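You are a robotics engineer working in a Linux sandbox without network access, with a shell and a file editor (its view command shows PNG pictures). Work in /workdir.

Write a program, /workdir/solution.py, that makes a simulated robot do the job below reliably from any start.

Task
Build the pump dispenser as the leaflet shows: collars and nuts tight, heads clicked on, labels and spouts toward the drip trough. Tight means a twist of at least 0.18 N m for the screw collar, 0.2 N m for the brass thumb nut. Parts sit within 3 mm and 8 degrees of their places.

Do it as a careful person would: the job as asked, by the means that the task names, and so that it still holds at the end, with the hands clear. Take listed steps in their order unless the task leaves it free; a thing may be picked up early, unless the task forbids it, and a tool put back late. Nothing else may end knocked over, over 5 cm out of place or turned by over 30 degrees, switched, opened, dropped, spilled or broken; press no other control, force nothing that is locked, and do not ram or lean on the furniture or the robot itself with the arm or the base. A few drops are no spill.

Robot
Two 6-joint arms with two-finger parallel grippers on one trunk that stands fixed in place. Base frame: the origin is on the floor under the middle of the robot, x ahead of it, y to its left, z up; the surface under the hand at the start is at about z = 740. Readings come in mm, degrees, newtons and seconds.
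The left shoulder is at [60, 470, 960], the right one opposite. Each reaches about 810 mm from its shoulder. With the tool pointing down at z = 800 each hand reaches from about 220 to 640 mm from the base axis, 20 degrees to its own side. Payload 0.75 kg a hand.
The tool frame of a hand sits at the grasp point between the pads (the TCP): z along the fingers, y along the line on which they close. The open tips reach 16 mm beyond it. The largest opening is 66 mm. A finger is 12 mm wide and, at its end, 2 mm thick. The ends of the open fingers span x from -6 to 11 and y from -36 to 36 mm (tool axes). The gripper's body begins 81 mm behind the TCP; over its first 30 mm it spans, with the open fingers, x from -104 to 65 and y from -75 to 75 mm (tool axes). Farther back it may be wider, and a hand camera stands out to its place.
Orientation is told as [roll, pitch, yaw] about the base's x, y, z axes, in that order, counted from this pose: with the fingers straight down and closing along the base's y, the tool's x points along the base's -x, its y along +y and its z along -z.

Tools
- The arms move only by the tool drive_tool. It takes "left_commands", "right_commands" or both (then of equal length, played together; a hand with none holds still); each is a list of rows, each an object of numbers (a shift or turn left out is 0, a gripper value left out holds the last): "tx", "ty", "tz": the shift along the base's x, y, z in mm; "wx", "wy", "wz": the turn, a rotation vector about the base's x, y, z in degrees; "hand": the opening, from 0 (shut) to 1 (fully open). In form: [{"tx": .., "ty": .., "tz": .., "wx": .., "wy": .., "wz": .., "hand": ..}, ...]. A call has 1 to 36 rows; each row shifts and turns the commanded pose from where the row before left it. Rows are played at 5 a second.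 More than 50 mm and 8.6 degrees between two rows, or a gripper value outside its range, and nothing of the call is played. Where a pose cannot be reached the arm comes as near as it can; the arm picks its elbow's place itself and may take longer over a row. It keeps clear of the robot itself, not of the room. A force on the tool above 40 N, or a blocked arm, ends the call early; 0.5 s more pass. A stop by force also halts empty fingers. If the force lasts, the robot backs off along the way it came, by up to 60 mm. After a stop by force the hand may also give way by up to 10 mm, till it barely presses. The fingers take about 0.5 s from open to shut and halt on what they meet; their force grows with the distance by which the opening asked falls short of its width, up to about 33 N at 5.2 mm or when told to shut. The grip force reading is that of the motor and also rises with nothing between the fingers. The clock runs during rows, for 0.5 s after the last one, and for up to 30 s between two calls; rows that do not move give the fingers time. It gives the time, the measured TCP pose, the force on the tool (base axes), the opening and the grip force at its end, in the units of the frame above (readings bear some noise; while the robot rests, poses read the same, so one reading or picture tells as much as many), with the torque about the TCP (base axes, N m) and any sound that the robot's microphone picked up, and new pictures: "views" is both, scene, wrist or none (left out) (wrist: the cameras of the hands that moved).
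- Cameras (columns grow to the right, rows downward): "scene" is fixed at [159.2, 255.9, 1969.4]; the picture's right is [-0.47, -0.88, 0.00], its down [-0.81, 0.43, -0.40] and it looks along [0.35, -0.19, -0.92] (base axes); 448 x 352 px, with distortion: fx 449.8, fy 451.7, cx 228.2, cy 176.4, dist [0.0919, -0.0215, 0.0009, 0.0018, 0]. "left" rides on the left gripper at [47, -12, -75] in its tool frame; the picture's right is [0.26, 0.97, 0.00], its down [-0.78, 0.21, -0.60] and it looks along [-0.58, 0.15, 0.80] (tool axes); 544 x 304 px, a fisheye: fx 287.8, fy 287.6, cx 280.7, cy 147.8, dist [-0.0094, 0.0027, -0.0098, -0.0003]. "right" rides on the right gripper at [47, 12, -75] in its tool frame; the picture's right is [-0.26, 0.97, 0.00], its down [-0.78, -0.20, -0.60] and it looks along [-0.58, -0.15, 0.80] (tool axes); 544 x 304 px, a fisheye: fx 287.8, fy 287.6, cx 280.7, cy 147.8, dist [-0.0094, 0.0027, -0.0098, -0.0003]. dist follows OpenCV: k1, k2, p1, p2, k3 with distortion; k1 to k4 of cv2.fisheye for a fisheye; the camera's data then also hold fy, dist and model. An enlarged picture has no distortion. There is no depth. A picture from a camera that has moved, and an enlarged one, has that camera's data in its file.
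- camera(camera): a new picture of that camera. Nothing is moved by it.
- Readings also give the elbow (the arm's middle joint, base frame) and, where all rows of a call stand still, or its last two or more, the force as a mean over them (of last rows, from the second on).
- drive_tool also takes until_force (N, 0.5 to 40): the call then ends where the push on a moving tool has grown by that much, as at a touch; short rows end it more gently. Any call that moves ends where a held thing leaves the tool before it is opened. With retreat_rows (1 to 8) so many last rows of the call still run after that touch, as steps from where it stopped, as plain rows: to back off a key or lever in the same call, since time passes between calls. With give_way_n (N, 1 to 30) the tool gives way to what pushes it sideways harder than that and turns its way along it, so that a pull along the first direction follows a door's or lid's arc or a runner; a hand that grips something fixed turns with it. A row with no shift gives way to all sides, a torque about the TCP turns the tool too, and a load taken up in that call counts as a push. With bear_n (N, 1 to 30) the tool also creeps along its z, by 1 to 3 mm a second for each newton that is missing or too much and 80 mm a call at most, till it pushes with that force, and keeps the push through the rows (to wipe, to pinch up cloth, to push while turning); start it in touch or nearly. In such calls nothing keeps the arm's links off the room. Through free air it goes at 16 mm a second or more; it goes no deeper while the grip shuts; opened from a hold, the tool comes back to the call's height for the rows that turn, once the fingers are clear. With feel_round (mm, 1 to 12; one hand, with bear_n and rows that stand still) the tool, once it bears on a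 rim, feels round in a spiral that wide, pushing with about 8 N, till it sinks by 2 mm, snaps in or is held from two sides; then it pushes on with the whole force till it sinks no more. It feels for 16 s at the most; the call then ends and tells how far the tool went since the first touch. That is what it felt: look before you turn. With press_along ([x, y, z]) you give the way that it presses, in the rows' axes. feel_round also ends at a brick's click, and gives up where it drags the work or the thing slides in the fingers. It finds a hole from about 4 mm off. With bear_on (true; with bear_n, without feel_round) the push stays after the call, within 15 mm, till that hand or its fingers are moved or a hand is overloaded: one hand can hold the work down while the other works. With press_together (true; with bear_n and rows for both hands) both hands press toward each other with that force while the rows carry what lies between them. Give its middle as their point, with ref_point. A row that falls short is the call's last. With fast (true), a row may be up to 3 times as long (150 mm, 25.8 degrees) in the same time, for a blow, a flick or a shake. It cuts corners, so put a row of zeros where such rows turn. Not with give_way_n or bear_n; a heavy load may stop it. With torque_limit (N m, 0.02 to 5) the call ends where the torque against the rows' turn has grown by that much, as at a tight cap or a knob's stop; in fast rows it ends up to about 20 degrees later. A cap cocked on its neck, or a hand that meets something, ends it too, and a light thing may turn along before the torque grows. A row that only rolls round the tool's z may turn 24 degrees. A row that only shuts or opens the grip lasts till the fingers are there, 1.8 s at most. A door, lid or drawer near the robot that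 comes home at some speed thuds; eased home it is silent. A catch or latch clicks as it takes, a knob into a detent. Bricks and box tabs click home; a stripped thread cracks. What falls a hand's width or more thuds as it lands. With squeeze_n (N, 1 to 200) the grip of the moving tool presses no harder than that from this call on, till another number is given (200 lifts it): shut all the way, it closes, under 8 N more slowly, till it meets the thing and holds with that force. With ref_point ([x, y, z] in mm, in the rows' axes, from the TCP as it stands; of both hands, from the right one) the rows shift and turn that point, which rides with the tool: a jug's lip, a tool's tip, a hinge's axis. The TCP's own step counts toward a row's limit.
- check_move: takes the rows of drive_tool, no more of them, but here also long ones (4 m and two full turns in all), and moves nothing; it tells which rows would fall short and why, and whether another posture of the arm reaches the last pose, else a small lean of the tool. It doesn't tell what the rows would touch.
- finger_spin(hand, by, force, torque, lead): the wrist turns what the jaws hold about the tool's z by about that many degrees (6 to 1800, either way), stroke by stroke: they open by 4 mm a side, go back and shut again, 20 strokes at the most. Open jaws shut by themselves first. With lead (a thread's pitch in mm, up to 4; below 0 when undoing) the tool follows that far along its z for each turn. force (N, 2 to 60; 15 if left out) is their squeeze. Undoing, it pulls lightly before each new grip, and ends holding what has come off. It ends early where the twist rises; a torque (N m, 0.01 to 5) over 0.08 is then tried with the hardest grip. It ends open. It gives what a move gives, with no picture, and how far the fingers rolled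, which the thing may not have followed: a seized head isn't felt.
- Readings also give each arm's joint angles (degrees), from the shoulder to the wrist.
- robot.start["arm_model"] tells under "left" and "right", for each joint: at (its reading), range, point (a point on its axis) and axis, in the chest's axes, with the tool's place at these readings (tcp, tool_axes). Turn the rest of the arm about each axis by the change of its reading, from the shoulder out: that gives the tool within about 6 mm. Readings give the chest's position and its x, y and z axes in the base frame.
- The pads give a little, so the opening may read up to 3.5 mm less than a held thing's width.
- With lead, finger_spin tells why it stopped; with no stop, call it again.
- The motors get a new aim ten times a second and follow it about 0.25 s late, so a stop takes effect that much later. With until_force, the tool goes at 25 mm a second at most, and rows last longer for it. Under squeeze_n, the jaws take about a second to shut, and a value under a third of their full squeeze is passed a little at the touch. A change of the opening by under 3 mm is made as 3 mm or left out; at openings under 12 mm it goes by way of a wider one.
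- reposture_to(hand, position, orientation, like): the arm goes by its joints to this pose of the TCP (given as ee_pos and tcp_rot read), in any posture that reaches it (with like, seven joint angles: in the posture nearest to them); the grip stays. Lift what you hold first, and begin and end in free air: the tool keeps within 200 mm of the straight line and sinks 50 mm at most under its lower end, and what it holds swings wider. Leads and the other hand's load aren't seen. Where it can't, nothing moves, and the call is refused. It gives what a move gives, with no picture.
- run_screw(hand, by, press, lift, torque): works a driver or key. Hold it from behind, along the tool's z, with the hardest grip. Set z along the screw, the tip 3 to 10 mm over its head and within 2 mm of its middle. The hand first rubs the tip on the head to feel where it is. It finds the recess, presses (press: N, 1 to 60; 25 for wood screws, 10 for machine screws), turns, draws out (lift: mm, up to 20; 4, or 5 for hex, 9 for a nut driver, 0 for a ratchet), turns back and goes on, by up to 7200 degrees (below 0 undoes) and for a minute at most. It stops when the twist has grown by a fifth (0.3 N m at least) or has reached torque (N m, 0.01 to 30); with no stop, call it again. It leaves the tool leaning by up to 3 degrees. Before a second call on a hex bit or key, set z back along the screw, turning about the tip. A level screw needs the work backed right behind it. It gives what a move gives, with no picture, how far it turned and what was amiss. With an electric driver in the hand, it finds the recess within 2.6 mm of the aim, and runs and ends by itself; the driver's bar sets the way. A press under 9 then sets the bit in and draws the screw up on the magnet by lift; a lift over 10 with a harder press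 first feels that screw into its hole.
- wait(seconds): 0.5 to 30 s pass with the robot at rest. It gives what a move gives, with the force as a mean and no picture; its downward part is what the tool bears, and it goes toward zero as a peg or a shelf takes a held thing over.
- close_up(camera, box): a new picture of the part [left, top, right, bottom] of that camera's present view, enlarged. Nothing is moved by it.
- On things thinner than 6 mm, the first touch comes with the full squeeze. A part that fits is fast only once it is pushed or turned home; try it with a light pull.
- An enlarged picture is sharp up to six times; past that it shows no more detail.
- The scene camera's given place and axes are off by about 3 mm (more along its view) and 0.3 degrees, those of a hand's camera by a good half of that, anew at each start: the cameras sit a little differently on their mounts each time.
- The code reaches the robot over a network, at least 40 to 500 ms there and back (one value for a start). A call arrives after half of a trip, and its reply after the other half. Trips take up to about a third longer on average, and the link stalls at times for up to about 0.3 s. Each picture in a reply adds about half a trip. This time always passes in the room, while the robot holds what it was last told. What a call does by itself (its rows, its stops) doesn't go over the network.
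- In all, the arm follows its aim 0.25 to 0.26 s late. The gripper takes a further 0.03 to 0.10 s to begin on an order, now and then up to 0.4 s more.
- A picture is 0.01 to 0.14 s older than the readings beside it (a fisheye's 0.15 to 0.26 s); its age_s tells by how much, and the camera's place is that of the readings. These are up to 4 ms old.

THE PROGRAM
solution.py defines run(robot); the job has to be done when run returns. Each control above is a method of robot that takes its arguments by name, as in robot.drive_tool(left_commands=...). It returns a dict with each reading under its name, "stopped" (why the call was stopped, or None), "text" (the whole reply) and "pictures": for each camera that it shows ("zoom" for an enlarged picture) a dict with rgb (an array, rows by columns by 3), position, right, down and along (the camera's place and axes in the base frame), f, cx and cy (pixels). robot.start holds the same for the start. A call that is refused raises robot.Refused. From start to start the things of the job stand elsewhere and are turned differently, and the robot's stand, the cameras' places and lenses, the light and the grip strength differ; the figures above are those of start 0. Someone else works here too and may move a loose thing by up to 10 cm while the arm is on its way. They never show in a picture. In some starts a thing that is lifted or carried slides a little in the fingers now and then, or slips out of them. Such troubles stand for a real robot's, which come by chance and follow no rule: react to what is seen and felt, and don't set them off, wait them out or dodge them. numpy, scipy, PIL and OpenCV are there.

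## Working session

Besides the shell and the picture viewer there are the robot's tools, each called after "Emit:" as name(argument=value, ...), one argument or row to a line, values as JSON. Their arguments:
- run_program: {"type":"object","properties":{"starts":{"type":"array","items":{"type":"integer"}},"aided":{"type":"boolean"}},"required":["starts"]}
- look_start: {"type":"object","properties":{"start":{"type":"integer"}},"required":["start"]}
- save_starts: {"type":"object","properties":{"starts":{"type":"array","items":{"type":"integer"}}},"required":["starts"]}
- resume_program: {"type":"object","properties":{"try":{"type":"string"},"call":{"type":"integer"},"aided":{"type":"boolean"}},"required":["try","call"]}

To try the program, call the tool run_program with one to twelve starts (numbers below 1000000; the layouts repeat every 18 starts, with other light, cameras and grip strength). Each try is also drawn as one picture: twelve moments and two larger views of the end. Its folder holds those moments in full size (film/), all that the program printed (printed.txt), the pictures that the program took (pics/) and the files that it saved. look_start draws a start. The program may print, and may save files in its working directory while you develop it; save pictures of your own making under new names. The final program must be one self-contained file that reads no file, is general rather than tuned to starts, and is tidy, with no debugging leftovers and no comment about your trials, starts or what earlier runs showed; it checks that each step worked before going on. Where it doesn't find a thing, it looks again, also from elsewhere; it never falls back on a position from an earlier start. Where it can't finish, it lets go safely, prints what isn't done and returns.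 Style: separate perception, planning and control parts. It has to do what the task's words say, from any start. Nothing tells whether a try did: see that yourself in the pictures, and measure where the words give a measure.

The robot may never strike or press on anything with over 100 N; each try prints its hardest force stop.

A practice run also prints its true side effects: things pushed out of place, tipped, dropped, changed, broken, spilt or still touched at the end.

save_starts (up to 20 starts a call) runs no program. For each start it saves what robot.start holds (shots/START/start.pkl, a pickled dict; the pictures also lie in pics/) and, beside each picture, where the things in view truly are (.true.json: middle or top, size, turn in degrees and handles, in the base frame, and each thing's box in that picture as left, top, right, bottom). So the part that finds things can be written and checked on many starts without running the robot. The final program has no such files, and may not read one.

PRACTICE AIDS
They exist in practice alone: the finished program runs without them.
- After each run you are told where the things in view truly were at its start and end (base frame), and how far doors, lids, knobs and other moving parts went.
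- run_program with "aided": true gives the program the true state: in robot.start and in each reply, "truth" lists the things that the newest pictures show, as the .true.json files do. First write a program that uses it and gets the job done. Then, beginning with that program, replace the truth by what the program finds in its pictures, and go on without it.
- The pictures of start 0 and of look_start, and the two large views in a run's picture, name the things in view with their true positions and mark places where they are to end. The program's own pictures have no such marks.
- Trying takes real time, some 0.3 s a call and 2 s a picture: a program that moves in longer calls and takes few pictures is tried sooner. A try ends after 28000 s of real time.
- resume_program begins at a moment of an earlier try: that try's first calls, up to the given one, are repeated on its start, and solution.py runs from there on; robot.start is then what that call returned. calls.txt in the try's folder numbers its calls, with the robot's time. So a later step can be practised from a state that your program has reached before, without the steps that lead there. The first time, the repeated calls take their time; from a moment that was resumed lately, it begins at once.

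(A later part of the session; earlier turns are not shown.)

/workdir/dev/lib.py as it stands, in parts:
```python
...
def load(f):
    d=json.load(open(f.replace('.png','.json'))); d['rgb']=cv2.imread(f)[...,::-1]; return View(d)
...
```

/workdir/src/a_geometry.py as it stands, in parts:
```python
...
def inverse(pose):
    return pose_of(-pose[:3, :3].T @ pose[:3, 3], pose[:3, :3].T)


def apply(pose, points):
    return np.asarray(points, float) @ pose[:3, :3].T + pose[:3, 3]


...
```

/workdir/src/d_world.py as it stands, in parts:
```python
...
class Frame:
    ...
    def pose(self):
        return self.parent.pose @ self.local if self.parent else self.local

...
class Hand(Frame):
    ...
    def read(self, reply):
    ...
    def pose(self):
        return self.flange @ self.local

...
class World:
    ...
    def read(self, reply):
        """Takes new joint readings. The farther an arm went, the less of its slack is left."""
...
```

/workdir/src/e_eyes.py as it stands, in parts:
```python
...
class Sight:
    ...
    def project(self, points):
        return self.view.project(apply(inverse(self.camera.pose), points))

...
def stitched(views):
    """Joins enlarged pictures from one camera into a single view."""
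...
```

```bash
cd /workdir && cat src/e_eyes.py dev/lib.py dev/t5.py dev/xl.py; nproc; free -g
```

```text
# ======================================================================================
# Perception: tracking known things and finding new ones
# ======================================================================================

ON_TABLE = np.array([1.0, 1.0, 0.0, 0.0, 0.0, 1.0])      # the ways in which a standing thing can move
GOOD_MATCH = 0.5


class Sight:
    """One view of the world."""

    def __init__(self, world, view, camera):
        self.world, self.view, self.camera = world, view, camera
        self.quality = {}
        hulls = []
        for hand in world.hands.values():
            own = hand is camera.parent
            hulls += [apply(hand.pose, hull) for hull in finger_hulls(hand.opening)] if own else hand.hulls()
        blank = view.rgb.max(axis=2) == 0 if camera is world.scene else False
        view.hidden = cv2.dilate(self.cover(hulls) | blank, np.ones((9, 9))) > 0

    def project(self, points):
        return self.view.project(apply(inverse(self.camera.pose), points))

    def cover(self, hulls):
        return self.view.cover([apply(inverse(self.camera.pose), hull) for hull in hulls])

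    def screens(self, *but):
        return [thing.body for thing in self.world.all() if thing not in but]

    def confirms(self, thing):
        return self.quality.get(thing, 0) > GOOD_MATCH

    def fit(self, things, slack=np.zeros(6)):
        """Matches things as one rigid group; None if too little of them is in view."""
        bodies, screens = [thing.body for thing in things], self.screens(*things)
        seen = outline(self.view, self.camera.pose, bodies, screens)
        if len(seen) < 10:
            return None
        pivot = seen.points.mean(0)
        covariance = self.world.doubt(things[0], self.camera, pivot) + np.diag(np.square(slack) + 0.05)
        return fit(self.view, self.camera.pose, bodies, screens, seen, pivot, covariance)

    def believe(self, frame, found, roughness=1.0):
        """Feeds a match to the filter, allowing for small errors of the models."""
        ray = found.pivot - self.camera.position
        error = roughness * max(0.2, 0.4 * np.linalg.norm(ray) / self.view.focal[0])
        share = error / (np.linalg.norm(found.seen.points.std(0)) + 1)
        noise = np.diag([error ** 2] * 3 + [np.degrees(share) ** 2] * 3)
        noise[:3, :3] += np.outer(ray, ray) * share ** 2
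        damping = np.linalg.inv(np.eye(6) + found.information @ noise)
        self.world.measure(frame, self.camera, found.pivot, damping @ found.information, damping @ found.pull)

    def track(self, *wanted):
        """Finds the camera's pose from all that stands in view, then the pose of each thing."""
        standing = [thing for thing in self.world.all() if not isinstance(thing.root, Hand)]
        standing.sort(key=lambda thing: np.linalg.norm(thing.position - self.camera.position))
        steady = [thing for thing in standing if self.steady(thing)]
        if steady and np.trace(self.world.doubt(steady[0], self.camera, steady[0].position)) > 6:
            found = self.fit(steady)
            if found and found.quality > 0.4 and len(found.seen) > 100:
                self.believe(steady[np.bincount(found.seen.owner).argmax()], found, roughness=4)
        for thing in sorted(self.world.all(), key=lambda thing: -len(thing.kind.shape.points)):
            if thing in wanted or (thing in steady and self.is_landmark(thing)):
                self.follow(thing, thing in wanted)
        return self

    def steady(self, thing):
        return np.trace(self.world.doubt(thing, self.world.scene, thing.position)[:2, :2]) < 40

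    def is_landmark(self, thing):
        size = thing.kind.shape.radius * self.view.focal[0] / np.linalg.norm(thing.position - self.camera.position)
        return size > 14 and thing.kind is not CRADLE

    def follow(self, thing, insist):
        found = self.fit([thing])
        if not found:
            return
        if insist and found.quality < 0.65 and not thing.fitted:
            slack = 5 * ON_TABLE if thing.parent is None else np.array([2, 2, 2, 4, 4, 4])
            wider = self.fit([thing], slack)
            if wider.quality > max(GOOD_MATCH, found.quality + 0.12):
                self.world.loosen(thing, slack, pose_of(wider.pivot))
                found = wider
        self.quality[thing] = found.quality
        if self.confirms(thing):
            self.believe(thing, found, roughness=4 if thing.kind is LEAFLET else 1)

    def colours(self):
        """Each pixel's colour against the table's, as the kinds' colour bounds take it."""
        pixels = self.project(table_grid(15))
        smooth = np.log(cv2.blur(self.view.rgb, (3, 3)).astype(np.float32) + 10)
        table = self.view.pick(smooth, pixels[self.view.shows(pixels)])
        red, green, blue = np.moveaxis(smooth - (np.median(table, axis=0) if len(table) else 0), 2, 0)
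        return np.dstack([green, red - green, blue - green])

    def unexplained(self, kind):
        """The pixels of a kind's colour that belong to no known thing."""
        known = self.cover([thing.skin for thing in self.world.all()
                            if thing.kind.colour is kind.colour or thing.kind is LEAFLET
                            or kind.colour in (GREY, WHITE) or (kind.colour is BLACK and thing.kind is not STAND)])
        return (cv2.inRange(self.colours, *kind.colour) > 0) & ~self.view.hidden & (known == 0)

    def detect(self, kind, rest, area=TABLE_AREA):
        """The best (score, pose, match) of a thing that rests in the given way in an area."""
        mask, shape = self.unexplained(kind), kind.shape
        step = 8 if shape.radius > 70 else 4
        core = apply(rest, shape.core)
        rest, core = shifted(rest, core.mean(0) * (-1, -1, 0)), core - core.mean(0) * (1, 1, 0)
        spots = table_grid(step, area)
        blurred = cv2.blur(mask.astype(np.float32), (15, 15))
        pixels = self.project(spots + core.mean(0))
        spots = spots[self.view.shows(pixels) & (self.view.pick(blurred, pixels) > 0.1)]
        period = kind.symmetry if tilt_of(rest) < 1 else 360
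        yaws = np.arange(-period / 2, period / 2, 6 if shape.radius > 70 else 10) if period else np.zeros(1)
        filled = np.array([self.view.pick(mask, self.project(spots[:, None] + core @ turn(yaw * UP).T)).mean(1)
                           for yaw in yaws])
        best = 0, None, None
        for attempt in range(8):
            if not filled.size or filled.max() < 0.2 or best[0] > (0.85 if attempt < 2 else kind.score):
                break
            spot = spots[filled.max(0).argmax()]
            near = np.linalg.norm(spots - spot, axis=1) < 30
            variants = [np.r_[spots[near][row.argmax()] - spot, yaw * UP]
                        for yaw, row in zip(yaws, filled[:, near]) if row.max() > 0.85 * filled.max()]
            pose = shifted(rest, spot)
            corners = spot + core.mean(0) + np.array(list(itertools.product((-1, 1), repeat=3))) * (shape.radius + 15)
            found = match(self.view.crop(self.project(corners), 10), self.camera.pose, [(shape, pose)], spot,
                          np.diag([400, 400, 0.01, 0.01, 0.01, 1e6]), 10 * np.eye(6)[:2], variants, self.screens())
            pose = found.motion @ pose
            score = found.quality * min(1, 5 * self.view.pick(mask, self.project(apply(pose, shape.core))).mean())
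            best = max(best, (score, pose, found), key=lambda item: item[0])
            filled[:, near] = 0
        return best

    def find(self, thing, area=TABLE_AREA):
        """Looks for a lost thing, and puts it back in the world if it is there."""
        score, pose, found = self.detect(thing.kind, twist_about(np.zeros(3), np.array(thing.kind.rest)), area)
        self.quality[thing] = score
        if score > thing.kind.score:
            self.world.put(thing, None, pose, 30 * ON_TABLE + 0.15)
            found.pivot, found.pull = apply(found.motion, found.pivot), np.zeros(6)
            self.believe(thing, found)
        return not thing.lost


def stitched(views):
    """Joins enlarged pictures from one camera into a single view."""
    focal = np.median([view.focal[0] for view in views])
    low = np.min([-view.centre / view.focal for view in views], axis=0) * focal
    high = np.max([(view.size - view.centre) / view.focal for view in views], axis=0) * focal
    width, height = (high - low).astype(int)
    rgb = np.zeros((height, width, 3), np.uint8)
    for view in views:
        scale = focal / view.focal
        cv2.warpAffine(view.rgb, np.c_[np.diag(scale), -low - scale * view.centre], (width, height), rgb,
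                       cv2.INTER_LINEAR, cv2.BORDER_TRANSPARENT)
    right, down, along, position = views[0].pose[:3].T
    return View(dict(rgb=rgb, right=right, down=down, along=along, position=position, f=focal, cx=-low[0], cy=-low[1]))


import sys,json,glob,pickle,time,os
for _f in sorted(glob.glob('/workdir/src/[a-y]_*.py')): exec(compile(open(_f).read(),_f,'exec'))
sys.path.insert(0,'/workdir/dev'); from montage import montage
np.set_printoptions(suppress=True,linewidth=200,precision=2)
def load(f):
    d=json.load(open(f.replace('.png','.json'))); d['rgb']=cv2.imread(f)[...,::-1]; return View(d)
def overlay(sight,s=1,things=None):
    v=sight.view; im=cv2.resize(v.rgb[...,::-1],None,fx=s,fy=s,interpolation=cv2.INTER_CUBIC)
    h=cv2.resize(v.hidden.astype(np.uint8),im.shape[1::-1])>0; im[h,0]=np.minimum(im[h,0].astype(int)+50,255)
    for t in things or sight.world.all():
        seen=outline(v,sight.camera.pose,[t.body],sight.screens(t)); q=sight.quality.get(t)
        c=(255,255,0) if q is None else (0,255,0) if q>.5 else (0,0,255)
        for p in seen.pixels: cv2.circle(im,tuple(np.round(((p+.5)*s-.5)*16).astype(int)),8,c,-1,cv2.LINE_AA,4)
    return im
def truth(s):
    th={}
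    for c in ('scene','left','right'):
        for t in json.load(open(f'/workdir/shots/{s%18}/pics/000_{c}.true.json'))['things']: th[(t['name'],tuple(t['centre']))]=t
    out=[]
    for t in th.values():
        P=upright(*t['centre'][:2],t['foot_top_z'][0],t['yaw']+90)
        if 'head' in t['name']: P=P@pose_of((18.5,0,0))
        out.append((t['name'],P))
    return out
exec(open('/workdir/dev/lib.py').read())
for s in map(int,sys.argv[1:]):
    w=World(pickle.load(open(f'shots/{s%18}/start.pkl','rb'))); w.read(pickle.load(open(f'keep/s{s}/log.pkl','rb'))[0][3])
    v=stitched([load(f) for f in sorted(glob.glob(f'keep/s{s}/*zoom.png'))]); w.scene.local=v.pose
    sight=Sight(w,v,w.scene); t0=time.time(); T=truth(s); o=''; s0=Sight(w,load(f'keep/s{s}/001_scene.png'),w.scene)
    for k in(LEAFLET,STAND,SHAMPOO,BODY_WASH,RACK,BAR,CONDITIONER,TROUGH,HEAD,HEAD,HEAD,COLLAR,COLLAR,COLLAR,NUT,NUT):
        t=Thing(w,k,None,np.eye(4),np.ones(6)); t.lost=True; ok=(sight.find(t) if k is not LEAFLET else s0.find(t,TABLE_AREA+[(300,0),(150,0)])); sight.quality.update(s0.quality)
        c=[P for n,P in T if k.name in n]
        o+=f' {k.name.split()[-1][:4]} {sight.quality[t]:.2f}'
        if not ok: o+=' MISSING'
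        elif c:
            P=min(c,key=lambda P:np.linalg.norm(P[:3,3]-t.position)); d=np.linalg.norm(P[:3,3]-t.position); a=wrap(yaw_of(P)-yaw_of(t.pose),90 if k in FLASKS else k.symmetry or 1)
            if (d>22 and k is not NUT) or abs(a)>3: o+=f' OFF {d:.0f} {a:.0f}'
        elif k is LEAFLET: o+=f' {t.position[:2].round()} {yaw_of(t.pose):.0f}'
    print(s,f'{time.time()-t0:.1f}s',o); cv2.imwrite(f'view/p{s}.png',overlay(sight))
    pickle.dump([(t.kind.name,t.pose) for t in w.all()],open(f'keep/s{s}/found.pkl','wb'))
import numpy as np, pickle, time, os, sys
from scipy.spatial.transform import Rotation as Rot
DOWN=np.diag([-1.,1.,-1.])
def rpy2R(r): return Rot.from_euler('xyz',r,degrees=True).as_matrix()@DOWN
def toolR(az,tilt): return Rot.from_euler('yz',[-tilt,az],degrees=True).as_matrix()@DOWN
class X:
    def __init__(s,robot):
        s.r=robot; s.last=dict(robot.start); s.log=[]; s.n=0
        s.cmd={h:s.pose(h) for h in ('left','right')}
    def pose(s,h): return np.array(s.last[h+'_ee_pos'],float), rpy2R(s.last[h+'_tcp_rot'])
    def call(s,name,**k):
        t=time.time(); r=getattr(s.r,name)(**k); s.n+=1
        s.last.update({a:b for a,b in r.items()})
        s.log.append((s.n,name,k,{a:(b if a!='pictures' else {c:{x:y for x,y in p.items() if x!='rgb'} for c,p in b.items()}) for a,b in r.items()},time.time()-t))
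        return r
    def rows(s,h,p,R,step=40,ang=8,hand=None,hold=0):
        p0,R0=s.cmd[h]; p=np.array(p,float); d=p-p0; w=Rot.from_matrix(R@R0.T).as_rotvec(degrees=True)
        n=max(1,int(np.ceil(max(np.linalg.norm(d)/step,np.linalg.norm(w)/ang))))
        row=dict(zip(('tx','ty','tz','wx','wy','wz'),map(float,np.r_[d,w]/n)))
        if hand is not None: row['hand']=hand
        s.cmd[h]=(p,R)
        return [dict(row) for _ in range(n)]+[{'tx':0.}]*hold
    def move(s,h,p,R=None,step=40,hand=None,hold=0,ang=8,**k):
        if R is None: R=s.cmd[h][1]
        r=s.call('drive_tool',**{h+'_commands':s.rows(h,p,R,step,ang,hand=hand,hold=hold)},**k); s.show(h); return r
    def by(s,h,d,**k): return s.move(h,s.cmd[h][0]+d,**k)
    def show(s,h):
        p,R=s.pose(h); L=s.last
        print(s.n,'t',L['time'],h,'cmd',s.cmd[h][0].round(1),'err',(p-s.cmd[h][0]).round(1),Rot.from_matrix(R@s.cmd[h][1].T).as_rotvec(degrees=True).round(1),'F',L[h+'_ft_force'],L[h+'_torque'],'w',L[h+'_width'],L[h+'_gripper_force'],L['stopped'] or '')
    def save(s): pickle.dump(s.log,open('log.pkl','wb'))
def Rz(a): c,s=np.cos(a),np.sin(a); return np.array([[c,-s,0],[s,c,0],[0,0,1.]])
def Ry(a): c,s=np.cos(a),np.sin(a); return np.array([[c,0,s],[0,1,0],[-s,0,c]])
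L1,L2,L3,BEND=305.85,300.,200.,np.radians(11.226)
def fk(h,q):
    sg=-1 if h=='left' else 1
    a,b,c,d,e,f=np.radians(q); a*=sg; d*=sg; f*=sg
    R0=Rz(a); el=np.array([60,-sg*470,960.])+R0@Ry(b+BEND)@[0,0,L1]
    R1=R0@Ry(b+c); w=el+R1@[0,0,L2]; R=R1@Rz(d)@Ry(e)@Rz(f)
    return w+R[:,2]*L3,R
def ik(h,p,R):
    sg=-1 if h=='left' else 1
    w=p-R[:,2]*L3-[60,-sg*470,960.]; a=np.arctan2(w[1],w[0]); r=np.hypot(w[0],w[1]); D=np.linalg.norm(w)
    g=np.arccos(np.clip((D*D-L1*L1-L2*L2)/(2*L1*L2),-1,1))
    b=np.arctan2(r,w[2])-np.arctan2(L2*np.sin(g),L1+L2*np.cos(g))-BEND; c=g+BEND
    M=(Rz(a)@Ry(b+c)).T@R
    e=np.arccos(np.clip(M[2,2],-1,1)); d=np.arctan2(M[1,2],M[0,2]); f=np.arctan2(M[2,1],-M[2,0])
    return np.degrees([sg*a,b,c,sg*d,e,sg*f])
def q6(v): return np.array(v,float)[[0,1,3,4,5,6]]
2
               total        used        free      shared  buff/cache   available
Mem:               3           0           3           0           0           3
Swap:              0           0           0
```

View /workdir/start0/pics/000_scene.png

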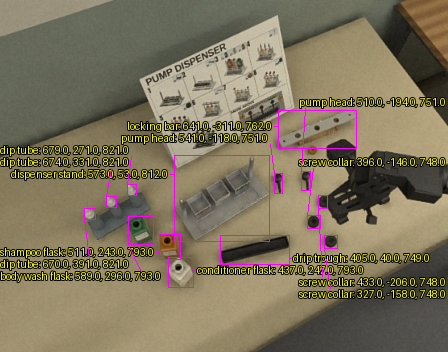

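```bash
cd /workdir && ls view keep keep/r00* runs | head -150; cat dev/tab.py; python dev/tab.py | head -60
```

```text
keep:
r003
r004
r005
r006_2
r006_9
r007
s18
s19
s20
s21
s22
s23
s24
s25
s26
s27
s28
s29
s30
s31
s32
s33
s34
s35

keep/r003:
000_left.json
000_left.png
000_right.json
000_right.png
000_scene.json
000_scene.png
001_zoom.json
001_zoom.png
002_zoom.json
002_zoom.png
003_zoom.json
003_zoom.png
004_zoom.json
004_zoom.png
005_zoom.json
005_zoom.png
006_zoom.json
006_zoom.png
007_zoom.json
007_zoom.png
008_zoom.json
008_zoom.png
009_zoom.json
009_zoom.png
010_zoom.json
010_zoom.png
011_zoom.json
011_zoom.png

keep/r004:
000_left.json
000_left.png
000_right.json
000_right.png
000_scene.json
000_scene.png
004_left.json
004_left.png
006_left.json
006_left.png
045_left.json
045_left.png
046_left.json
046_left.png
046_scene.json
046_scene.png
047_zoom.json
047_zoom.png
048_left.json
048_left.png
049_left.json
049_left.png
050_left.json
050_left.png
051_left.json
051_left.png
051_scene.json
051_scene.png
052_left.json
052_left.png
052_scene.json
052_scene.png

keep/r005:
000_left.json
000_left.png
000_right.json
000_right.png
000_scene.json
000_scene.png
005_left.json
005_left.png
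006_left.json
006_left.png
006_scene.json
006_scene.png
007_zoom.json
007_zoom.png
008_left.json
008_left.png
008_scene.json
008_scene.png
009_left.json
009_left.png
009_scene.json
009_scene.png
010_left.json
010_left.png
010_scene.json
010_scene.png
011_zoom.json
011_zoom.png

keep/r006_2:
000_left.json
000_left.png
000_right.json
000_right.png
000_scene.json
000_scene.png
001_scene.json
001_scene.png
002_zoom.json
002_zoom.png
003_zoom.json
003_zoom.png
004_zoom.json
004_zoom.png
005_zoom.json
005_zoom.png
006_zoom.json
006_zoom.png
007_zoom.json
007_zoom.png
008_zoom.json
008_zoom.png
009_zoom.json
009_zoom.png
010_zoom.json
010_zoom.png
011_zoom.json
011_zoom.png
012_zoom.json
import json,glob,pickle
for s in range(18):
    st=pickle.load(open(f'shots/{s}/start.pkl','rb'))
    th={}
    for c in ('scene','left','right'):
        for t in json.load(open(f'shots/{s}/pics/000_{c}.true.json'))['things']:
            th[(t['name'],tuple(t['centre']))]=t
    p=st['pictures']['scene']
    print('==',s,'cam',p['position'],'f',p['f'],p['rgb'].shape,'L',st['left_ee_pos'],st['left_tcp_rot'],'R',st['right_ee_pos'],st['right_tcp_rot'],'sh',st['arm_model']['left']['point'][1],st['chest position'], 'wrist',st['pictures']['left']['rgb'].shape,st['pictures']['left']['f'])
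    by={}
    for (n,c),t in sorted(th.items()):
        by.setdefault(n,[]).append((int(c[0]),int(c[1]),int(c[2]),int(t['yaw'])))
    print('   ',' | '.join(f"{n.split()[0] if 'flask' in n else n.split()[-1]} {v}" for n,v in by.items()))
== 0 cam [ 159.2  255.9 1969.4] f 449.8 (352, 448, 3) L [319.7, 722.9, 1022.1] [-1.1, 1.2, 0.2] R [325.9, -136.6, 1041.7] [-0.9, 0.8, 0.3] sh [60.0, 470.0, 0.0] [0.0, -0.0, 959.8] wrist (304, 544, 3) 287.8
    body [(589, 296, 793, -93)] | nut [(358, -360, 747, -124)] | conditioner [(437, 247, 793, -67)] | tube [(670, 391, 821, -85), (674, 331, 821, -85), (679, 271, 821, -85)] | stand [(573, 53, 812, -85)] | trough [(405, 40, 749, -104)] | bar [(641, -311, 762, -94)] | head [(423, -276, 751, -108), (510, -194, 751, -115), (541, -118, 751, -113)] | collar [(327, -158, 748, -59), (396, -146, 748, -64), (433, -206, 748, -99)] | shampoo [(511, 243, 793, -111)]
== 1 cam [ 269.5   22.  1882.1] f 330.6 (352, 448, 3) L [387.1, 153.7, 968.4] [1.0, 1.0, -0.3] R [326.5, -134.2, 1041.8] [-0.9, 0.8, 0.4] sh [60.0, 470.0, 0.0] [-0.1, -0.0, 960.1] wrist (304, 544, 3) 287.8
    body [(452, 335, 793, -56)] | nut [(449, -402, 747, -91)] | conditioner [(360, 314, 793, -118)] | tube [(559, 375, 821, -54), (594, 326, 821, -54), (629, 278, 821, -54)] | stand [(597, 42, 812, -108)] | trough [(402, -23, 749, -66)] | bar [(604, -308, 762, -80)] | head [(477, -285, 751, -87), (508, -144, 751, -104), (512, -195, 751, -95)] | collar [(306, -71, 748, -103), (343, -187, 748, -125), (440, -210, 748, -118)] | shampoo [(337, 184, 793, -103)]
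== 2 cam [ 281.9 -784.7 1901.3] f 448.8 (352, 448, 3) L [390.0, 241.0, 1023.3] [0.7, 1.0, -0.1] R [338.5, -99.4, 1041.1] [-1.0, 0.8, 0.2] sh [60.0, 470.0, 0.0] [0.2, -0.0, 960.1] wrist (304, 544, 3) 287.8
    body [(386, 490, 793, -52)] | nut [(419, -253, 747, -47)] | conditioner [(333, 358, 793, -67)] | tube [(646, 431, 821, -89), (647, 371, 821, -89), (648, 311, 821, -89)] | stand [(519, 119, 812, -85)] | trough [(387, 90, 749, -62)] | bar [(637, -196, 762, -76)] | head [(481, -164, 751, -87), (482, -94, 751, -93), (551, -210, 751, -80)] | collar [(400, -96, 748, -71), (413, -165, 748, -80), (487, -212, 748, -85)] | shampoo [(548, 372, 793, -76)]
== 3 cam [ 283.1  308.  1826.3] f 404.6 (352, 448, 3) L [442.1, 332.6, 1041.7] [0.5, 1.2, 0.0] R [336.2, -103.6, 1018.8] [-1.1, 0.8, 0.2] sh [60.0, 470.0, 0.0] [-0.2, -0.0, 959.9] wrist (304, 544, 3) 287.8
    body [(519, 458, 793, -75)] | nut [(533, -282, 747, -128)] | conditioner [(383, 288, 793, -114)] | tube [(660, 425, 821, -84), (666, 365, 821, -84), (672, 305, 821, -84)] | stand [(586, 109, 812, -91)] | trough [(419, 79, 749, -120)] | bar [(599, -230, 762, -96)] | head [(455, -212, 751, -78), (473, -137, 751, -134), (557, -68, 751, -95)] | collar [(375, -65, 748, -100), (388, -184, 748, -125), (427, -58, 748, -101)] | shampoo [(476, 312, 793, -67)]
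== 4 cam [ 154.9  299.9 2166.8] f 465.7 (352, 448, 3) L [328.3, 131.9, 1032.2] [1.0, 0.8, -0.2] R [330.6, -122.4, 1013.6] [-1.0, 0.8, 0.3] sh [60.0, 470.0, 0.0] [0.1, -0.0, 959.8] wrist (304, 544, 3) 287.8
    body [(336, 383, 793, -79)] | nut [(450, -362, 747, -94)] | conditioner [(564, 234, 793, -72)] | tube [(568, 313, 821, -103), (582, 372, 821, -103), (596, 430, 821, -103)] | stand [(580, 42, 812, -122)] | trough [(393, 44, 749, -84)] | bar [(602, -252, 762, -82)] | head [(473, -209, 751, -104), (513, -309, 751, -106), (519, -137, 751, -95)] | collar [(329, -241, 748, -73), (376, -132, 748, -83), (445, -146, 748, -71)] | shampoo [(374, 191, 793, -100)]
== 5 cam [  81.    24.8 1795. ] f 388.0 (352, 448, 3) L [376.2, 181.0, 969.1] [0.9, 0.9, -0.2] R [381.1, -168.3, 968.8] [-0.9, 0.8, 0.2] sh [60.0, 470.0, 0.0] [0.0, 0.1, 960.0] wrist (304, 544, 3) 287.8
    body [(348, 332, 793, -83)] | nut [(324, -294, 747, -79)] | conditioner [(339, 258, 793, -97)] | tube [(646, 215, 821, -90), (646, 275, 821, -90), (647, 155, 821, -90)] | stand [(520, 39, 812, -94)] | trough [(404, 86, 749, -93)] | bar [(608, -258, 762, -82)] | head [(513, -322, 751, -103), (523, -167, 751, -58), (635, -62, 751, -99)] | collar [(345, -108, 748, -69), (383, -191, 748, -83), (437, -199, 748, -89)] | shampoo [(478, 259, 793, -94)]
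== 6 cam [ 227.8 -216.1 1814.3] f 321.8 (352, 448, 3) L [320.5, 150.0, 1021.3] [0.9, 0.8, -0.1] R [328.4, -129.0, 1036.7] [-1.0, 0.9, 0.2] sh [60.0, 470.0, 0.0] [-0.1, -0.1, 960.0] wrist (304, 544, 3) 287.8
    body [(459, 393, 793, -127)] | nut [(421, -344, 747, -82)] | conditioner [(469, 299, 793, -62)] | tube [(567, 393, 821, -73), (584, 335, 821, -73), (601, 278, 821, -73)] | stand [(575, 65, 812, -82)] | trough [(431, 36, 749, -104)] | bar [(617, -270, 762, -87)] | head [(455, -280, 751, -85), (525, -218, 751, -87), (570, -110, 751, -102)] | collar [(356, -204, 748, -108), (390, -129, 748, -72), (458, -164, 748, -66)] | shampoo [(429, 203, 793, -81)]
== 7 cam [ 283.2  100.8 1855.3] f 409.9 (352, 448, 3) L [342.2, 89.1, 1017.6] [1.1, 0.8, -0.3] R [391.5, -255.7, 1012.9] [-0.6, 1.1, 0.1] sh [60.0, 470.0, 0.0] [-0.0, -0.1, 960.0] wrist (304, 544, 3) 287.8
    body [(432, 302, 793, -74)] | nut [(329, -380, 747, -84)] | conditioner [(523, 93, 793, -78)] | tube [(638, 121, 821, -95), (642, 180, 821, -95), (647, 240, 821, -95)] | stand [(605, -96, 812, -104)] | trough [(431, -25, 749, -80)] | bar [(629, -406, 762, -89)] | head [(484, -406, 751, -79), (491, -267, 751, -72), (509, -331, 751, -64)] | collar [(345, -309, 748, -84), (392, -246, 748, -60), (429, -336, 748, -80)] | shampoo [(428, 123, 793, -94)]
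== 8 cam [ 134.8  352.3 2103.8] f 465.7 (352, 448, 3) L [315.8, 160.2, 1048.3] [1.1, 0.9, -0.2] R [330.9, -120.4, 1016.4] [-1.0, 0.9, 0.3] sh [60.0, 470.0, 0.0] [-0.0, -0.0, 960.1] wrist (304, 544, 3) 287.8
    body [(446, 384, 793, -57)] | nut [(340, -318, 747, -119)] | conditioner [(442, 251, 793, -109)] | tube [(624, 246, 821, -100), (635, 305, 821, -100), (646, 364, 821, -100)] | stand [(602, 42, 812, -90)] | trough [(418, -40, 749, -82)] | bar [(648, -243, 762, -72)] | head [(501, -259, 751, -116), (523, -320, 751, -92), (542, -131, 751, -119)] | collar [(360, -205, 748, -123), (474, -190, 748, -77), (496, -372, 748, -67)] | shampoo [(448, 170, 793, -61)]
== 9 cam [  90.5  440.1 2143.8] f 465.7 (352, 448, 3) L [340.2, 243.7, 1041.1] [0.8, 1.0, -0.1] R [334.1, -113.0, 1038.9] [-1.1, 0.9, 0.3] sh [60.0, 470.0, 0.0] [0.0, 0.1, 960.0] wrist (304, 544, 3) 287.8
    body [(332, 439, 793, -79)] | nut [(578, -329, 747, -74)] | conditioner [(443, 349, 793, -111)] | tube [(600, 370, 821, -118), (629, 423, 821, -118), (657, 476, 821, -118)] | stand [(582, 130, 812, -67)] | trough [(382, 137, 749, -73)] | bar [(630, -169, 762, -97)] | head [(437, -49, 751, -62), (488, -241, 751, -124), (540, -144, 751, -68)] | collar [(362, -54, 748, -98), (423, -179, 748, -59), (447, -113, 748, -117)] | shampoo [(349, 281, 793, -77)]
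== 10 cam [ 261.4 -140.7 1851.5] f 348.9 (352, 448, 3) L [315.1, 160.6, 1042.8] [1.0, 0.7, -0.3] R [344.4, -70.0, 1019.0] [-1.1, 0.8, 0.4] sh [60.0, 470.0, 0.0] [0.1, 0.0, 960.1] wrist (304, 544, 3) 287.8
    body [(452, 372, 793, -101)] | nut [(437, -313, 747, -57)] | conditioner [(348, 287, 793, -89)] | tube [(569, 437, 821, -70), (589, 381, 821, -70), (609, 324, 821, -70)] | stand [(596, 97, 812, -105)] | trough [(413, 89, 749, -82)] | bar [(683, -215, 762, -79)] | head [(463, -69, 751, -76), (569, -98, 751, -105), (579, -184, 751, -48)] | collar [(389, -48, 748, -110), (426, -161, 748, -114), (493, -273, 748, -84)] | shampoo [(333, 155, 793, -57)]
== 11 cam [ 243.1 -293.7 1800. ] f 363.6 (352, 448, 3) L [361.4, 208.9, 997.8] [0.8, 0.9, -0.2] R [341.0, -88.4, 1037.7] [-1.0, 0.8, 0.4] sh [60.0, 470.0, 0.0] [0.1, -0.0, 959.9] wrist (304, 544, 3) 287.8
    body [(451, 304, 793, -85)] | nut [(336, -213, 747, -127)] | conditioner [(533, 328, 793, -61)] | tube [(617, 388, 821, -88), (619, 328, 821, -88), (621, 268, 821, -88)] | stand [(601, 86, 812, -106)] | trough [(420, 97, 749, -92)] | bar [(648, -272, 762, -65)] | head [(462, -121, 751, -89), (484, -170, 751, -96), (589, -101, 751, -90)] | collar [(372, -123, 748, -60), (457, -223, 748, -127), (472, -71, 748, -74)] | shampoo [(341, 160, 793, -118)]
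== 12 cam [ 254.1  185.  1872.2] f 447.5 (352, 448, 3) L [263.7, 120.2, 1078.2] [1.0, 0.6, -0.3] R [316.3, -157.9, 1085.3] [-1.0, 0.8, 0.2] sh [60.0, 470.0, 0.0] [0.1, -0.1, 960.0] wrist (304, 544, 3) 287.8
    body [(490, 296, 793, -94)] | nut [(396, -359, 747, -127)] | conditioner [(515, 229, 793, -116)] | tube [(600, 269, 821, -120), (630, 321, 821, -120), (660, 373, 821, -120)] | stand [(588, 26, 812, -67)] | trough [(432, 11, 749, -101)] | bar [(695, -278, 762, -103)] | head [(451, -192, 751, -62), (531, -148, 751, -109), (555, -308, 751, -85)] | collar [(300, -76, 748, -113), (355, -189, 748, -124), (387, -130, 748, -86)] | shampoo [(383, 222, 793, -64)]
== 13 cam [ 190.5 -802.5 1381. ] f 360.6 (352, 448, 3) L [312.3, 167.2, 1082.6] [1.0, 0.9, -0.1] R [365.5, -201.1, 1023.8] [-0.7, 0.9, 0.3] sh [60.0, 470.0, 0.0] [0.0, -0.0, 960.1] wrist (304, 544, 3) 287.8
    body [(454, 327, 793, -97)] | nut [(527, -416, 747, -119)] | conditioner [(594, 311, 793, -81)] | tube [(685, 227, 821, -104), (699, 285, 821, -104), (713, 344, 821, -104)] | stand [(572, 29, 812, -93)] | trough [(431, 65, 749, -97)] | bar [(644, -318, 762, -90)] | head [(433, -291, 751, -73), (560, -192, 751, -88), (579, -145, 751, -86)] | collar [(333, -133, 748, -123), (340, -281, 748, -64), (455, -112, 748, -82)] | shampoo [(435, 235, 793, -69)]
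== 14 cam [-218.8 -898.4 2178.2] f 465.7 (352, 448, 3) L [335.0, 251.9, 1065.0] [0.8, 0.9, -0.1] R [350.3, -10.8, 966.2] [-1.3, 0.9, 0.5] sh [60.0, 470.0, 0.0] [0.1, -0.2, 960.1] wrist (304, 544, 3) 287.8
    body [(418, 408, 793, -75)] | nut [(391, -212, 747, -82)] | conditioner [(402, 339, 793, -96)] | tube [(565, 463, 821, -68), (588, 407, 821, -68), (611, 352, 821, -68)] | stand [(604, 134, 812, -117)] | trough [(457, 246, 749, -93)] | bar [(619, -192, 762, -77)] | head [(414, -25, 751, -83), (522, -58, 751, -94), (523, -142, 751, -64)] | collar [(316, 55, 748, -73), (349, -156, 748, -102), (406, -94, 748, -63)] | shampoo [(337, 256, 793, -85)]
== 15 cam [ 128.8 1164.3 1598.7] f 465.7 (352, 448, 3) L [335.6, 250.0, 1037.5] [0.7, 0.8, -0.1] R [279.6, -68.9, 1056.3] [-1.0, 0.7, 0.4] sh [60.0, 470.0, 0.0] [0.1, 0.0, 960.0] wrist (304, 544, 3) 287.8
    body [(400, 429, 793, -85)] | nut [(580, -323, 747, -115)] | conditioner [(431, 319, 793, -101)] | tube [(541, 261, 821, -98), (550, 320, 821, -98), (558, 380, 821, -98)] | stand [(580, 83, 812, -90)] | trough [(462, 54, 749, -106)] | bar [(714, -240, 762, -67)] | head [(435, -146, 751, -63), (526, -157, 751, -81), (572, -216, 751, -77)] | collar [(330, -43, 748, -84), (362, -136, 748, -110), (434, -264, 748, -119)] | shampoo [(381, 250, 793, -71)]
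== 16 cam [ 103.8  288.9 1823.6] f 404.7 (352, 448, 3) L [362.4, 208.0, 1012.7] [0.7, 0.9, -0.2] R [341.9, -81.1, 967.6] [-1.1, 0.8, 0.4] sh [60.0, 470.0, 0.0] [-0.0, 0.1, 960.1] wrist (304, 544, 3) 287.8
    body [(458, 456, 793, -49)] | nut [(340, -262, 747, -110)] | conditioner [(524, 310, 793, -106)] | tube [(630, 313, 821, -97), (637, 372, 821, -97), (644, 432, 821, -97)] | stand [(534, 94, 812, -93)] | trough [(395, 141, 749, -87)] | bar [(629, -240, 762, -96)] | head [(412, -7, 751, -66), (435, -229, 751, -87), (510, -107, 751, -68)] | collar [(343, -78, 748, -56), (434, -119, 748, -66), (544, -280, 748, -125)] | shampoo [(334, 169, 793, -79)]
== 17 cam [ 239.9   91.6 1880.2] f 362.5 (352, 448, 3) L [373.0, 187.7, 1007.4] [0.9, 0.9, -0.3] R [273.6, -92.5, 1060.7] [-1.1, 0.7, 0.3] sh [60.0, 470.0, 0.0] [-0.0, -0.0, 959.9] wrist (304, 544, 3) 287.8
    body [(424, 420, 793, -62)] | nut [(458, -325, 747, -83)] | conditioner [(432, 307, 793, -70)] | tube [(512, 450, 821, -56), (545, 400, 821, -56), (578, 350, 821, -56)] | stand [(538, 56, 812, -96)] | trough [(410, 48, 749, -84)] | bar [(637, -233, 762, -68)] | head [(503, -135, 751, -84), (527, -283, 751, -89), (529, -185, 751, -85)] | collar [(368, -119, 748, -103), (430, -148, 748, -51), (449, -225, 748, -99)] | shampoo [(381, 220, 793, -126)]
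```

```bash
cd /workdir && ls keep/r007 | grep png | tr '\n' ' '; ls view | tr '\n' ' '; cat dev/m2.py; python dev/m2.py view/a.png 3 448 352 keep/r003/00[1-9]_zoom.png
```

```text
000_left.png 000_right.png 000_scene.png 001_left.png 002_left.png 003_left.png 005_left.png 006_left.png 007_left.png 009_right.png 010_right.png 012_right.png 013_right.png 014_zoom.png 015_right.png 017_zoom.png 019_right.png 020_zoom.png 021_right.png 022_zoom.png 025_right.png 026_zoom.png 027_right.png 029_zoom.png 031_right.png 032_zoom.png 033_right.png 035_zoom.png 036_right.png 037_zoom.png 038_right.png 039_zoom.png 040_right.png 042_zoom.png 045_left.png 047_zoom.png 048_left.png 049_zoom.png 051_left.png 052_zoom.png 054_left.png 055_zoom.png 057_left.png 059_zoom.png 060_left.png 061_zoom.png 062_left.png 063_zoom.png 064_left.png 066_zoom.png a.png b.png p18.png p19.png p20.png p21.png p22.png p23.png p24.png p25.png p26.png p27.png p28.png p29.png p30.png p31.png p32.png p33.png p34.png p35.png import sys,cv2,numpy as np
# m2.py out cols width height files : fits each picture in a cell
out,cols,W,H=sys.argv[1],*map(int,sys.argv[2:5]); fs=sys.argv[5:]
M=np.zeros((-(-len(fs)//cols)*H,cols*W,3),np.uint8)
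for k,f in enumerate(fs):
    i=cv2.imread(f); s=min(W/i.shape[1],H/i.shape[0]); i=cv2.resize(i,(int(i.shape[1]*s),int(i.shape[0]*s)),interpolation=cv2.INTER_AREA if s<1 else cv2.INTER_CUBIC)
    cv2.putText(i,f.split('/')[-1][:-4],(3,12),0,0.45,(0,255,255),1); M[k//cols*H:k//cols*H+i.shape[0],k%cols*W:k%cols*W+i.shape[1]]=i
cv2.imwrite(out,M)
```

View /workdir/view/a.png

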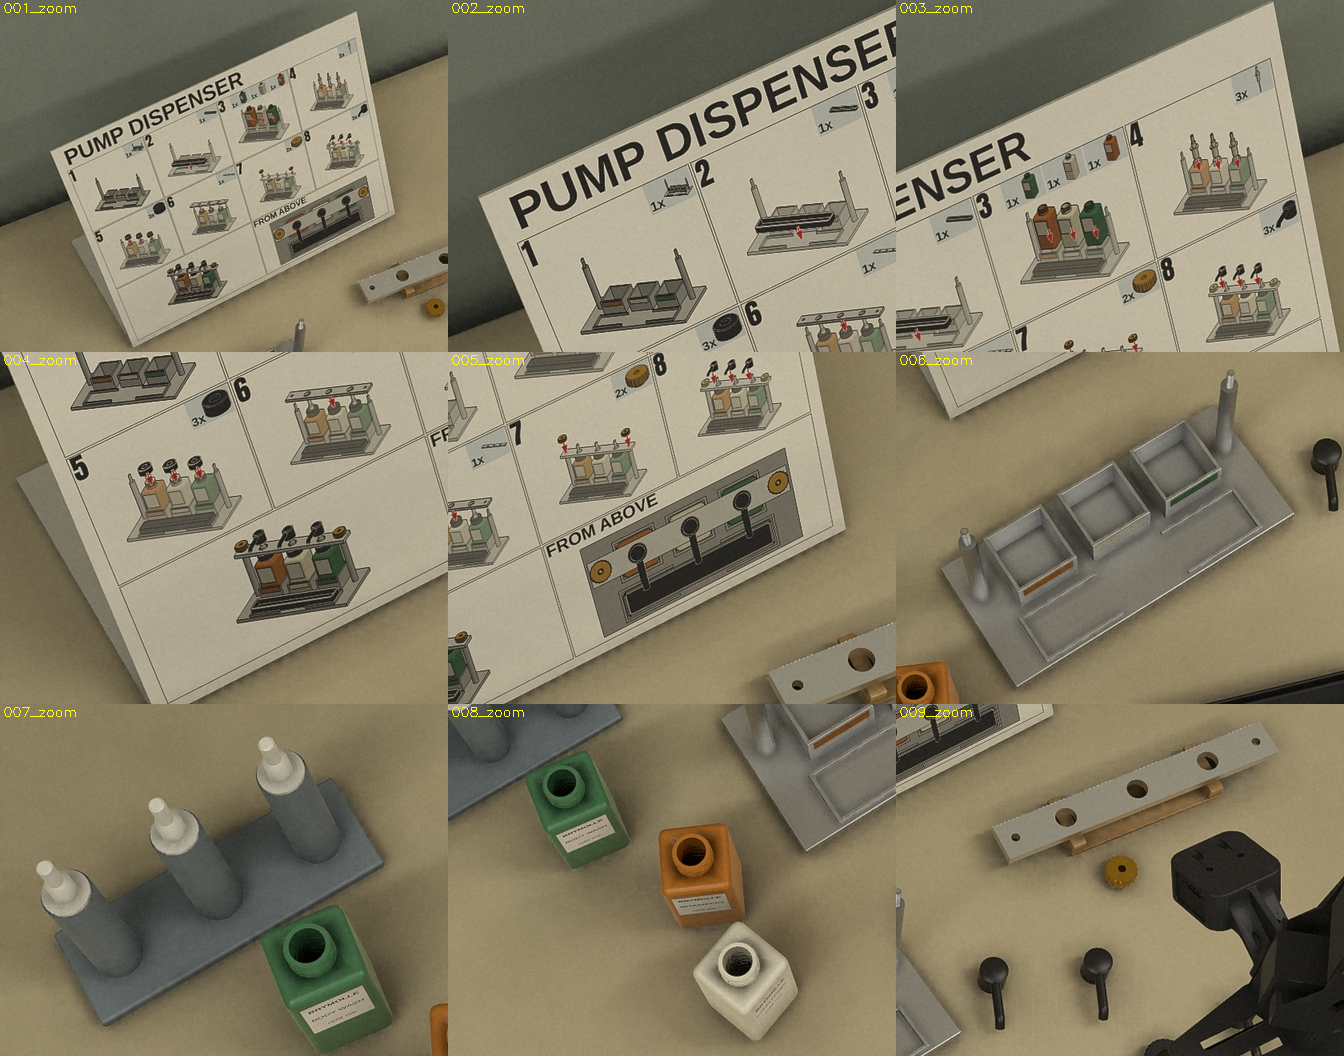

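```bash
cd /workdir && python dev/m2.py view/a.png 3 544 304 keep/r007/{002_left,005_left,007_left,012_right,015_right,021_right,027_right,033_right,040_right,045_left,054_left,060_left}.png keep/r005/0{05,08,10}_left.png
```

```text
(no output)
```

View /workdir/view/a.png

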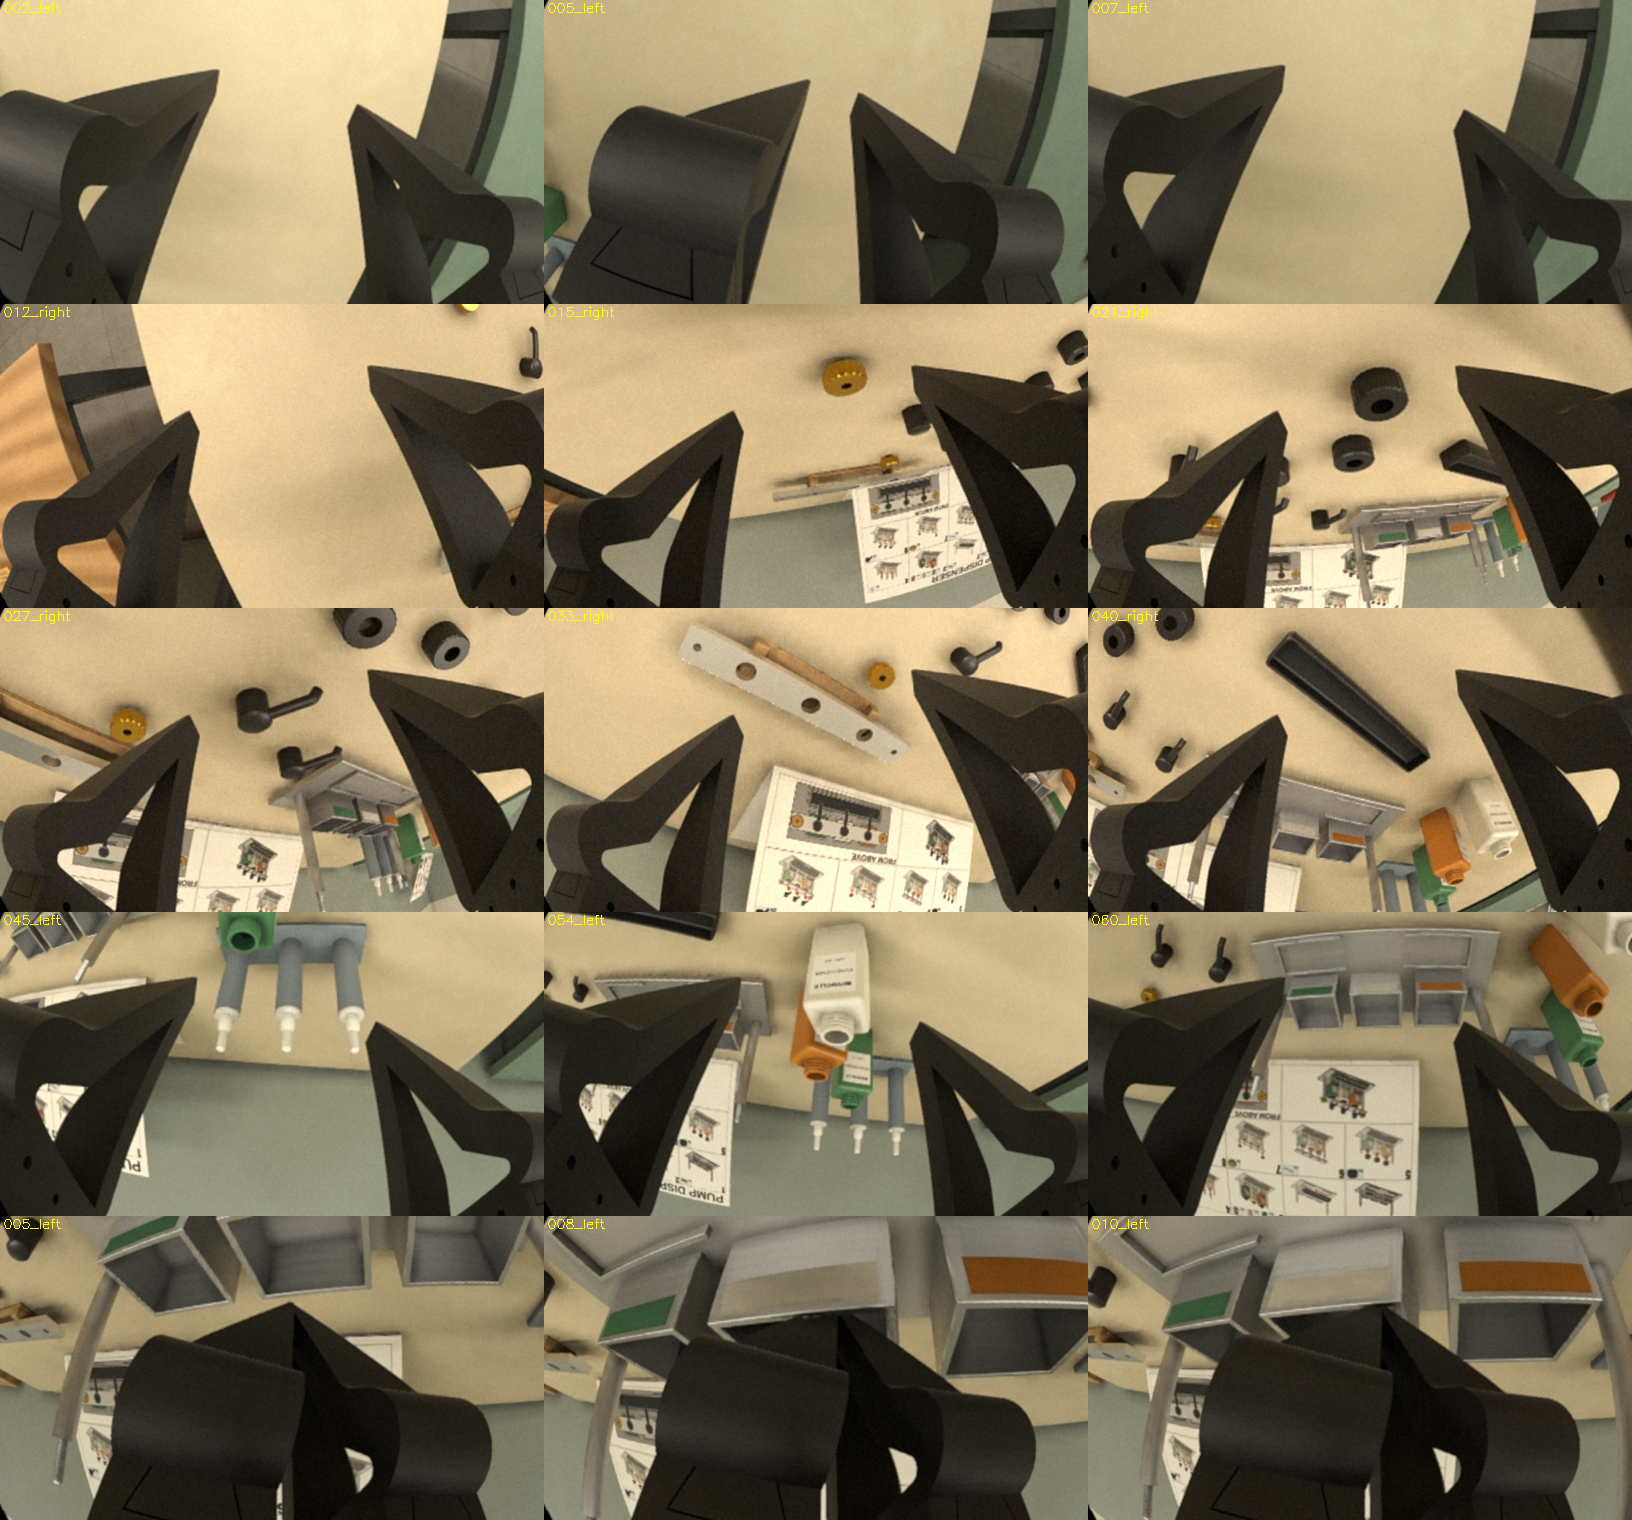

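```bash
cd /workdir && cat > dev/t6.py <<'E'
exec(open('/workdir/dev/lib.py').read())
cells=[];cells2=[]
for s in range(18,36):
    v=stitched([load(f) for f in sorted(glob.glob(f'keep/s{s}/*zoom.png'))])
    P=dict(pickle.load(open(f'keep/s{s}/found.pkl','rb')))['stand']
    c=v.project(apply(inverse(v.pose),apply(P,(0,0,40)))); r=150*v.focal[0]/np.linalg.norm(P[:3,3]-v.pose[:3,3])
    M=np.array([[130/r,0,130-c[0]*130/r],[0,130/r,130-c[1]*130/r]])
    cells.append(cv2.warpAffine(v.rgb[...,::-1].copy(),M,(260,260)))
cv2.imwrite('view/a.png',np.vstack([np.hstack(cells[i:i+6]) for i in (0,6,12)]))
E
python dev/t6.py; ls runs runs/*; sed -n 1,40p runs/010*/calls.txt 2>/dev/null | cut -c1-250
```

```text
runs:
002_start0
003_start0
004_start0
005_start0
006_start2
006_start9
007_start0
008_start18
008_start19
008_start20
008_start21
008_start22
008_start23
008_start24
008_start25
008_start26
009_start27
009_start28
009_start29
009_start30
009_start31
009_start32
009_start33
009_start34
009_start35
010_start9

runs/002_start0:
calls.txt
film.png
printed.txt
solution.py

runs/003_start0:
calls.txt
film
film.png
pics
printed.txt
solution.py

runs/004_start0:
calls.txt
film
film.png
log.pkl
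pics
printed.txt
solution.py

runs/005_start0:
calls.txt
film
film.png
log.pkl
pics
printed.txt
solution.py

runs/006_start2:
calls.txt
film
film.png
log.pkl
pics
printed.txt
solution.py

runs/006_start9:
calls.txt
film
film.png
log.pkl
pics
printed.txt
solution.py

runs/007_start0:
calls.txt
film
film.png
log.pkl
pics
printed.txt
solution.py

runs/008_start18:
calls.txt
film
film.png
log.pkl
pics
printed.txt
solution.py

runs/008_start19:
calls.txt
film
film.png
log.pkl
pics
printed.txt
solution.py

runs/008_start20:
calls.txt
film
film.png
log.pkl
pics
printed.txt
solution.py

runs/008_start21:
calls.txt
film
film.png
log.pkl
pics
printed.txt
solution.py

runs/008_start22:
calls.txt
film
film.png
log.pkl
pics
printed.txt
solution.py

runs/008_start23:
calls.txt
film
film.png
log.pkl
pics
printed.txt
solution.py

runs/008_start24:
calls.txt
film
film.png
log.pkl
pics
printed.txt
solution.py

runs/008_start25:
calls.txt
film
film.png
log.pkl
pics
printed.txt
solution.py

runs/008_start26:
calls.txt
film
film.png
log.pkl
pics
printed.txt
solution.py

runs/009_start27:
calls.txt
film
film.png
log.pkl
pics
printed.txt
solution.py

runs/009_start28:
calls.txt
film
film.png
log.pkl
pics
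printed.txt
solution.py

runs/009_start29:
calls.txt
film
film.png
log.pkl
pics
printed.txt
solution.py

runs/009_start30:
calls.txt
film
film.png
log.pkl
pics
printed.txt
solution.py

runs/009_start31:
calls.txt
film
film.png
log.pkl
pics
printed.txt
solution.py

runs/009_start32:
calls.txt
film
film.png
log.pkl
pics
printed.txt
solution.py

runs/009_start33:
calls.txt
film
film.png
log.pkl
pics
printed.txt
solution.py

runs/009_start34:
calls.txt
film
film.png
log.pkl
pics
printed.txt
solution.py

runs/009_start35:
calls.txt
film
film.png
log.pkl
pics
printed.txt
solution.py

runs/010_start9:
calls.txt
film
film.png
log.pkl
pics
printed.txt
solution.py
1 2.5 s drive_tool
2 4.8 s drive_tool
3 7.3 s drive_tool
4 9.8 s drive_tool
5 11.8 s drive_tool
6 13.9 s drive_tool
7 16.0 s drive_tool
8 18.1 s drive_tool
9 19.3 s drive_tool
10 21.1 s drive_tool
11 23.1 s drive_tool
12 24.7 s drive_tool
13 25.9 s drive_tool
14 27.9 s drive_tool
15 29.9 s drive_tool
16 31.9 s drive_tool
17 33.1 s drive_tool
18 35.2 s drive_tool
19 36.8 s drive_tool
20 39.0 s drive_tool
21 41.2 s drive_tool
22 43.5 s finger_spin
23 45.6 s drive_tool
24 47.9 s drive_tool
25 49.1 s reposture_to
26 51.2 s drive_tool
27 53.4 s drive_tool
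```

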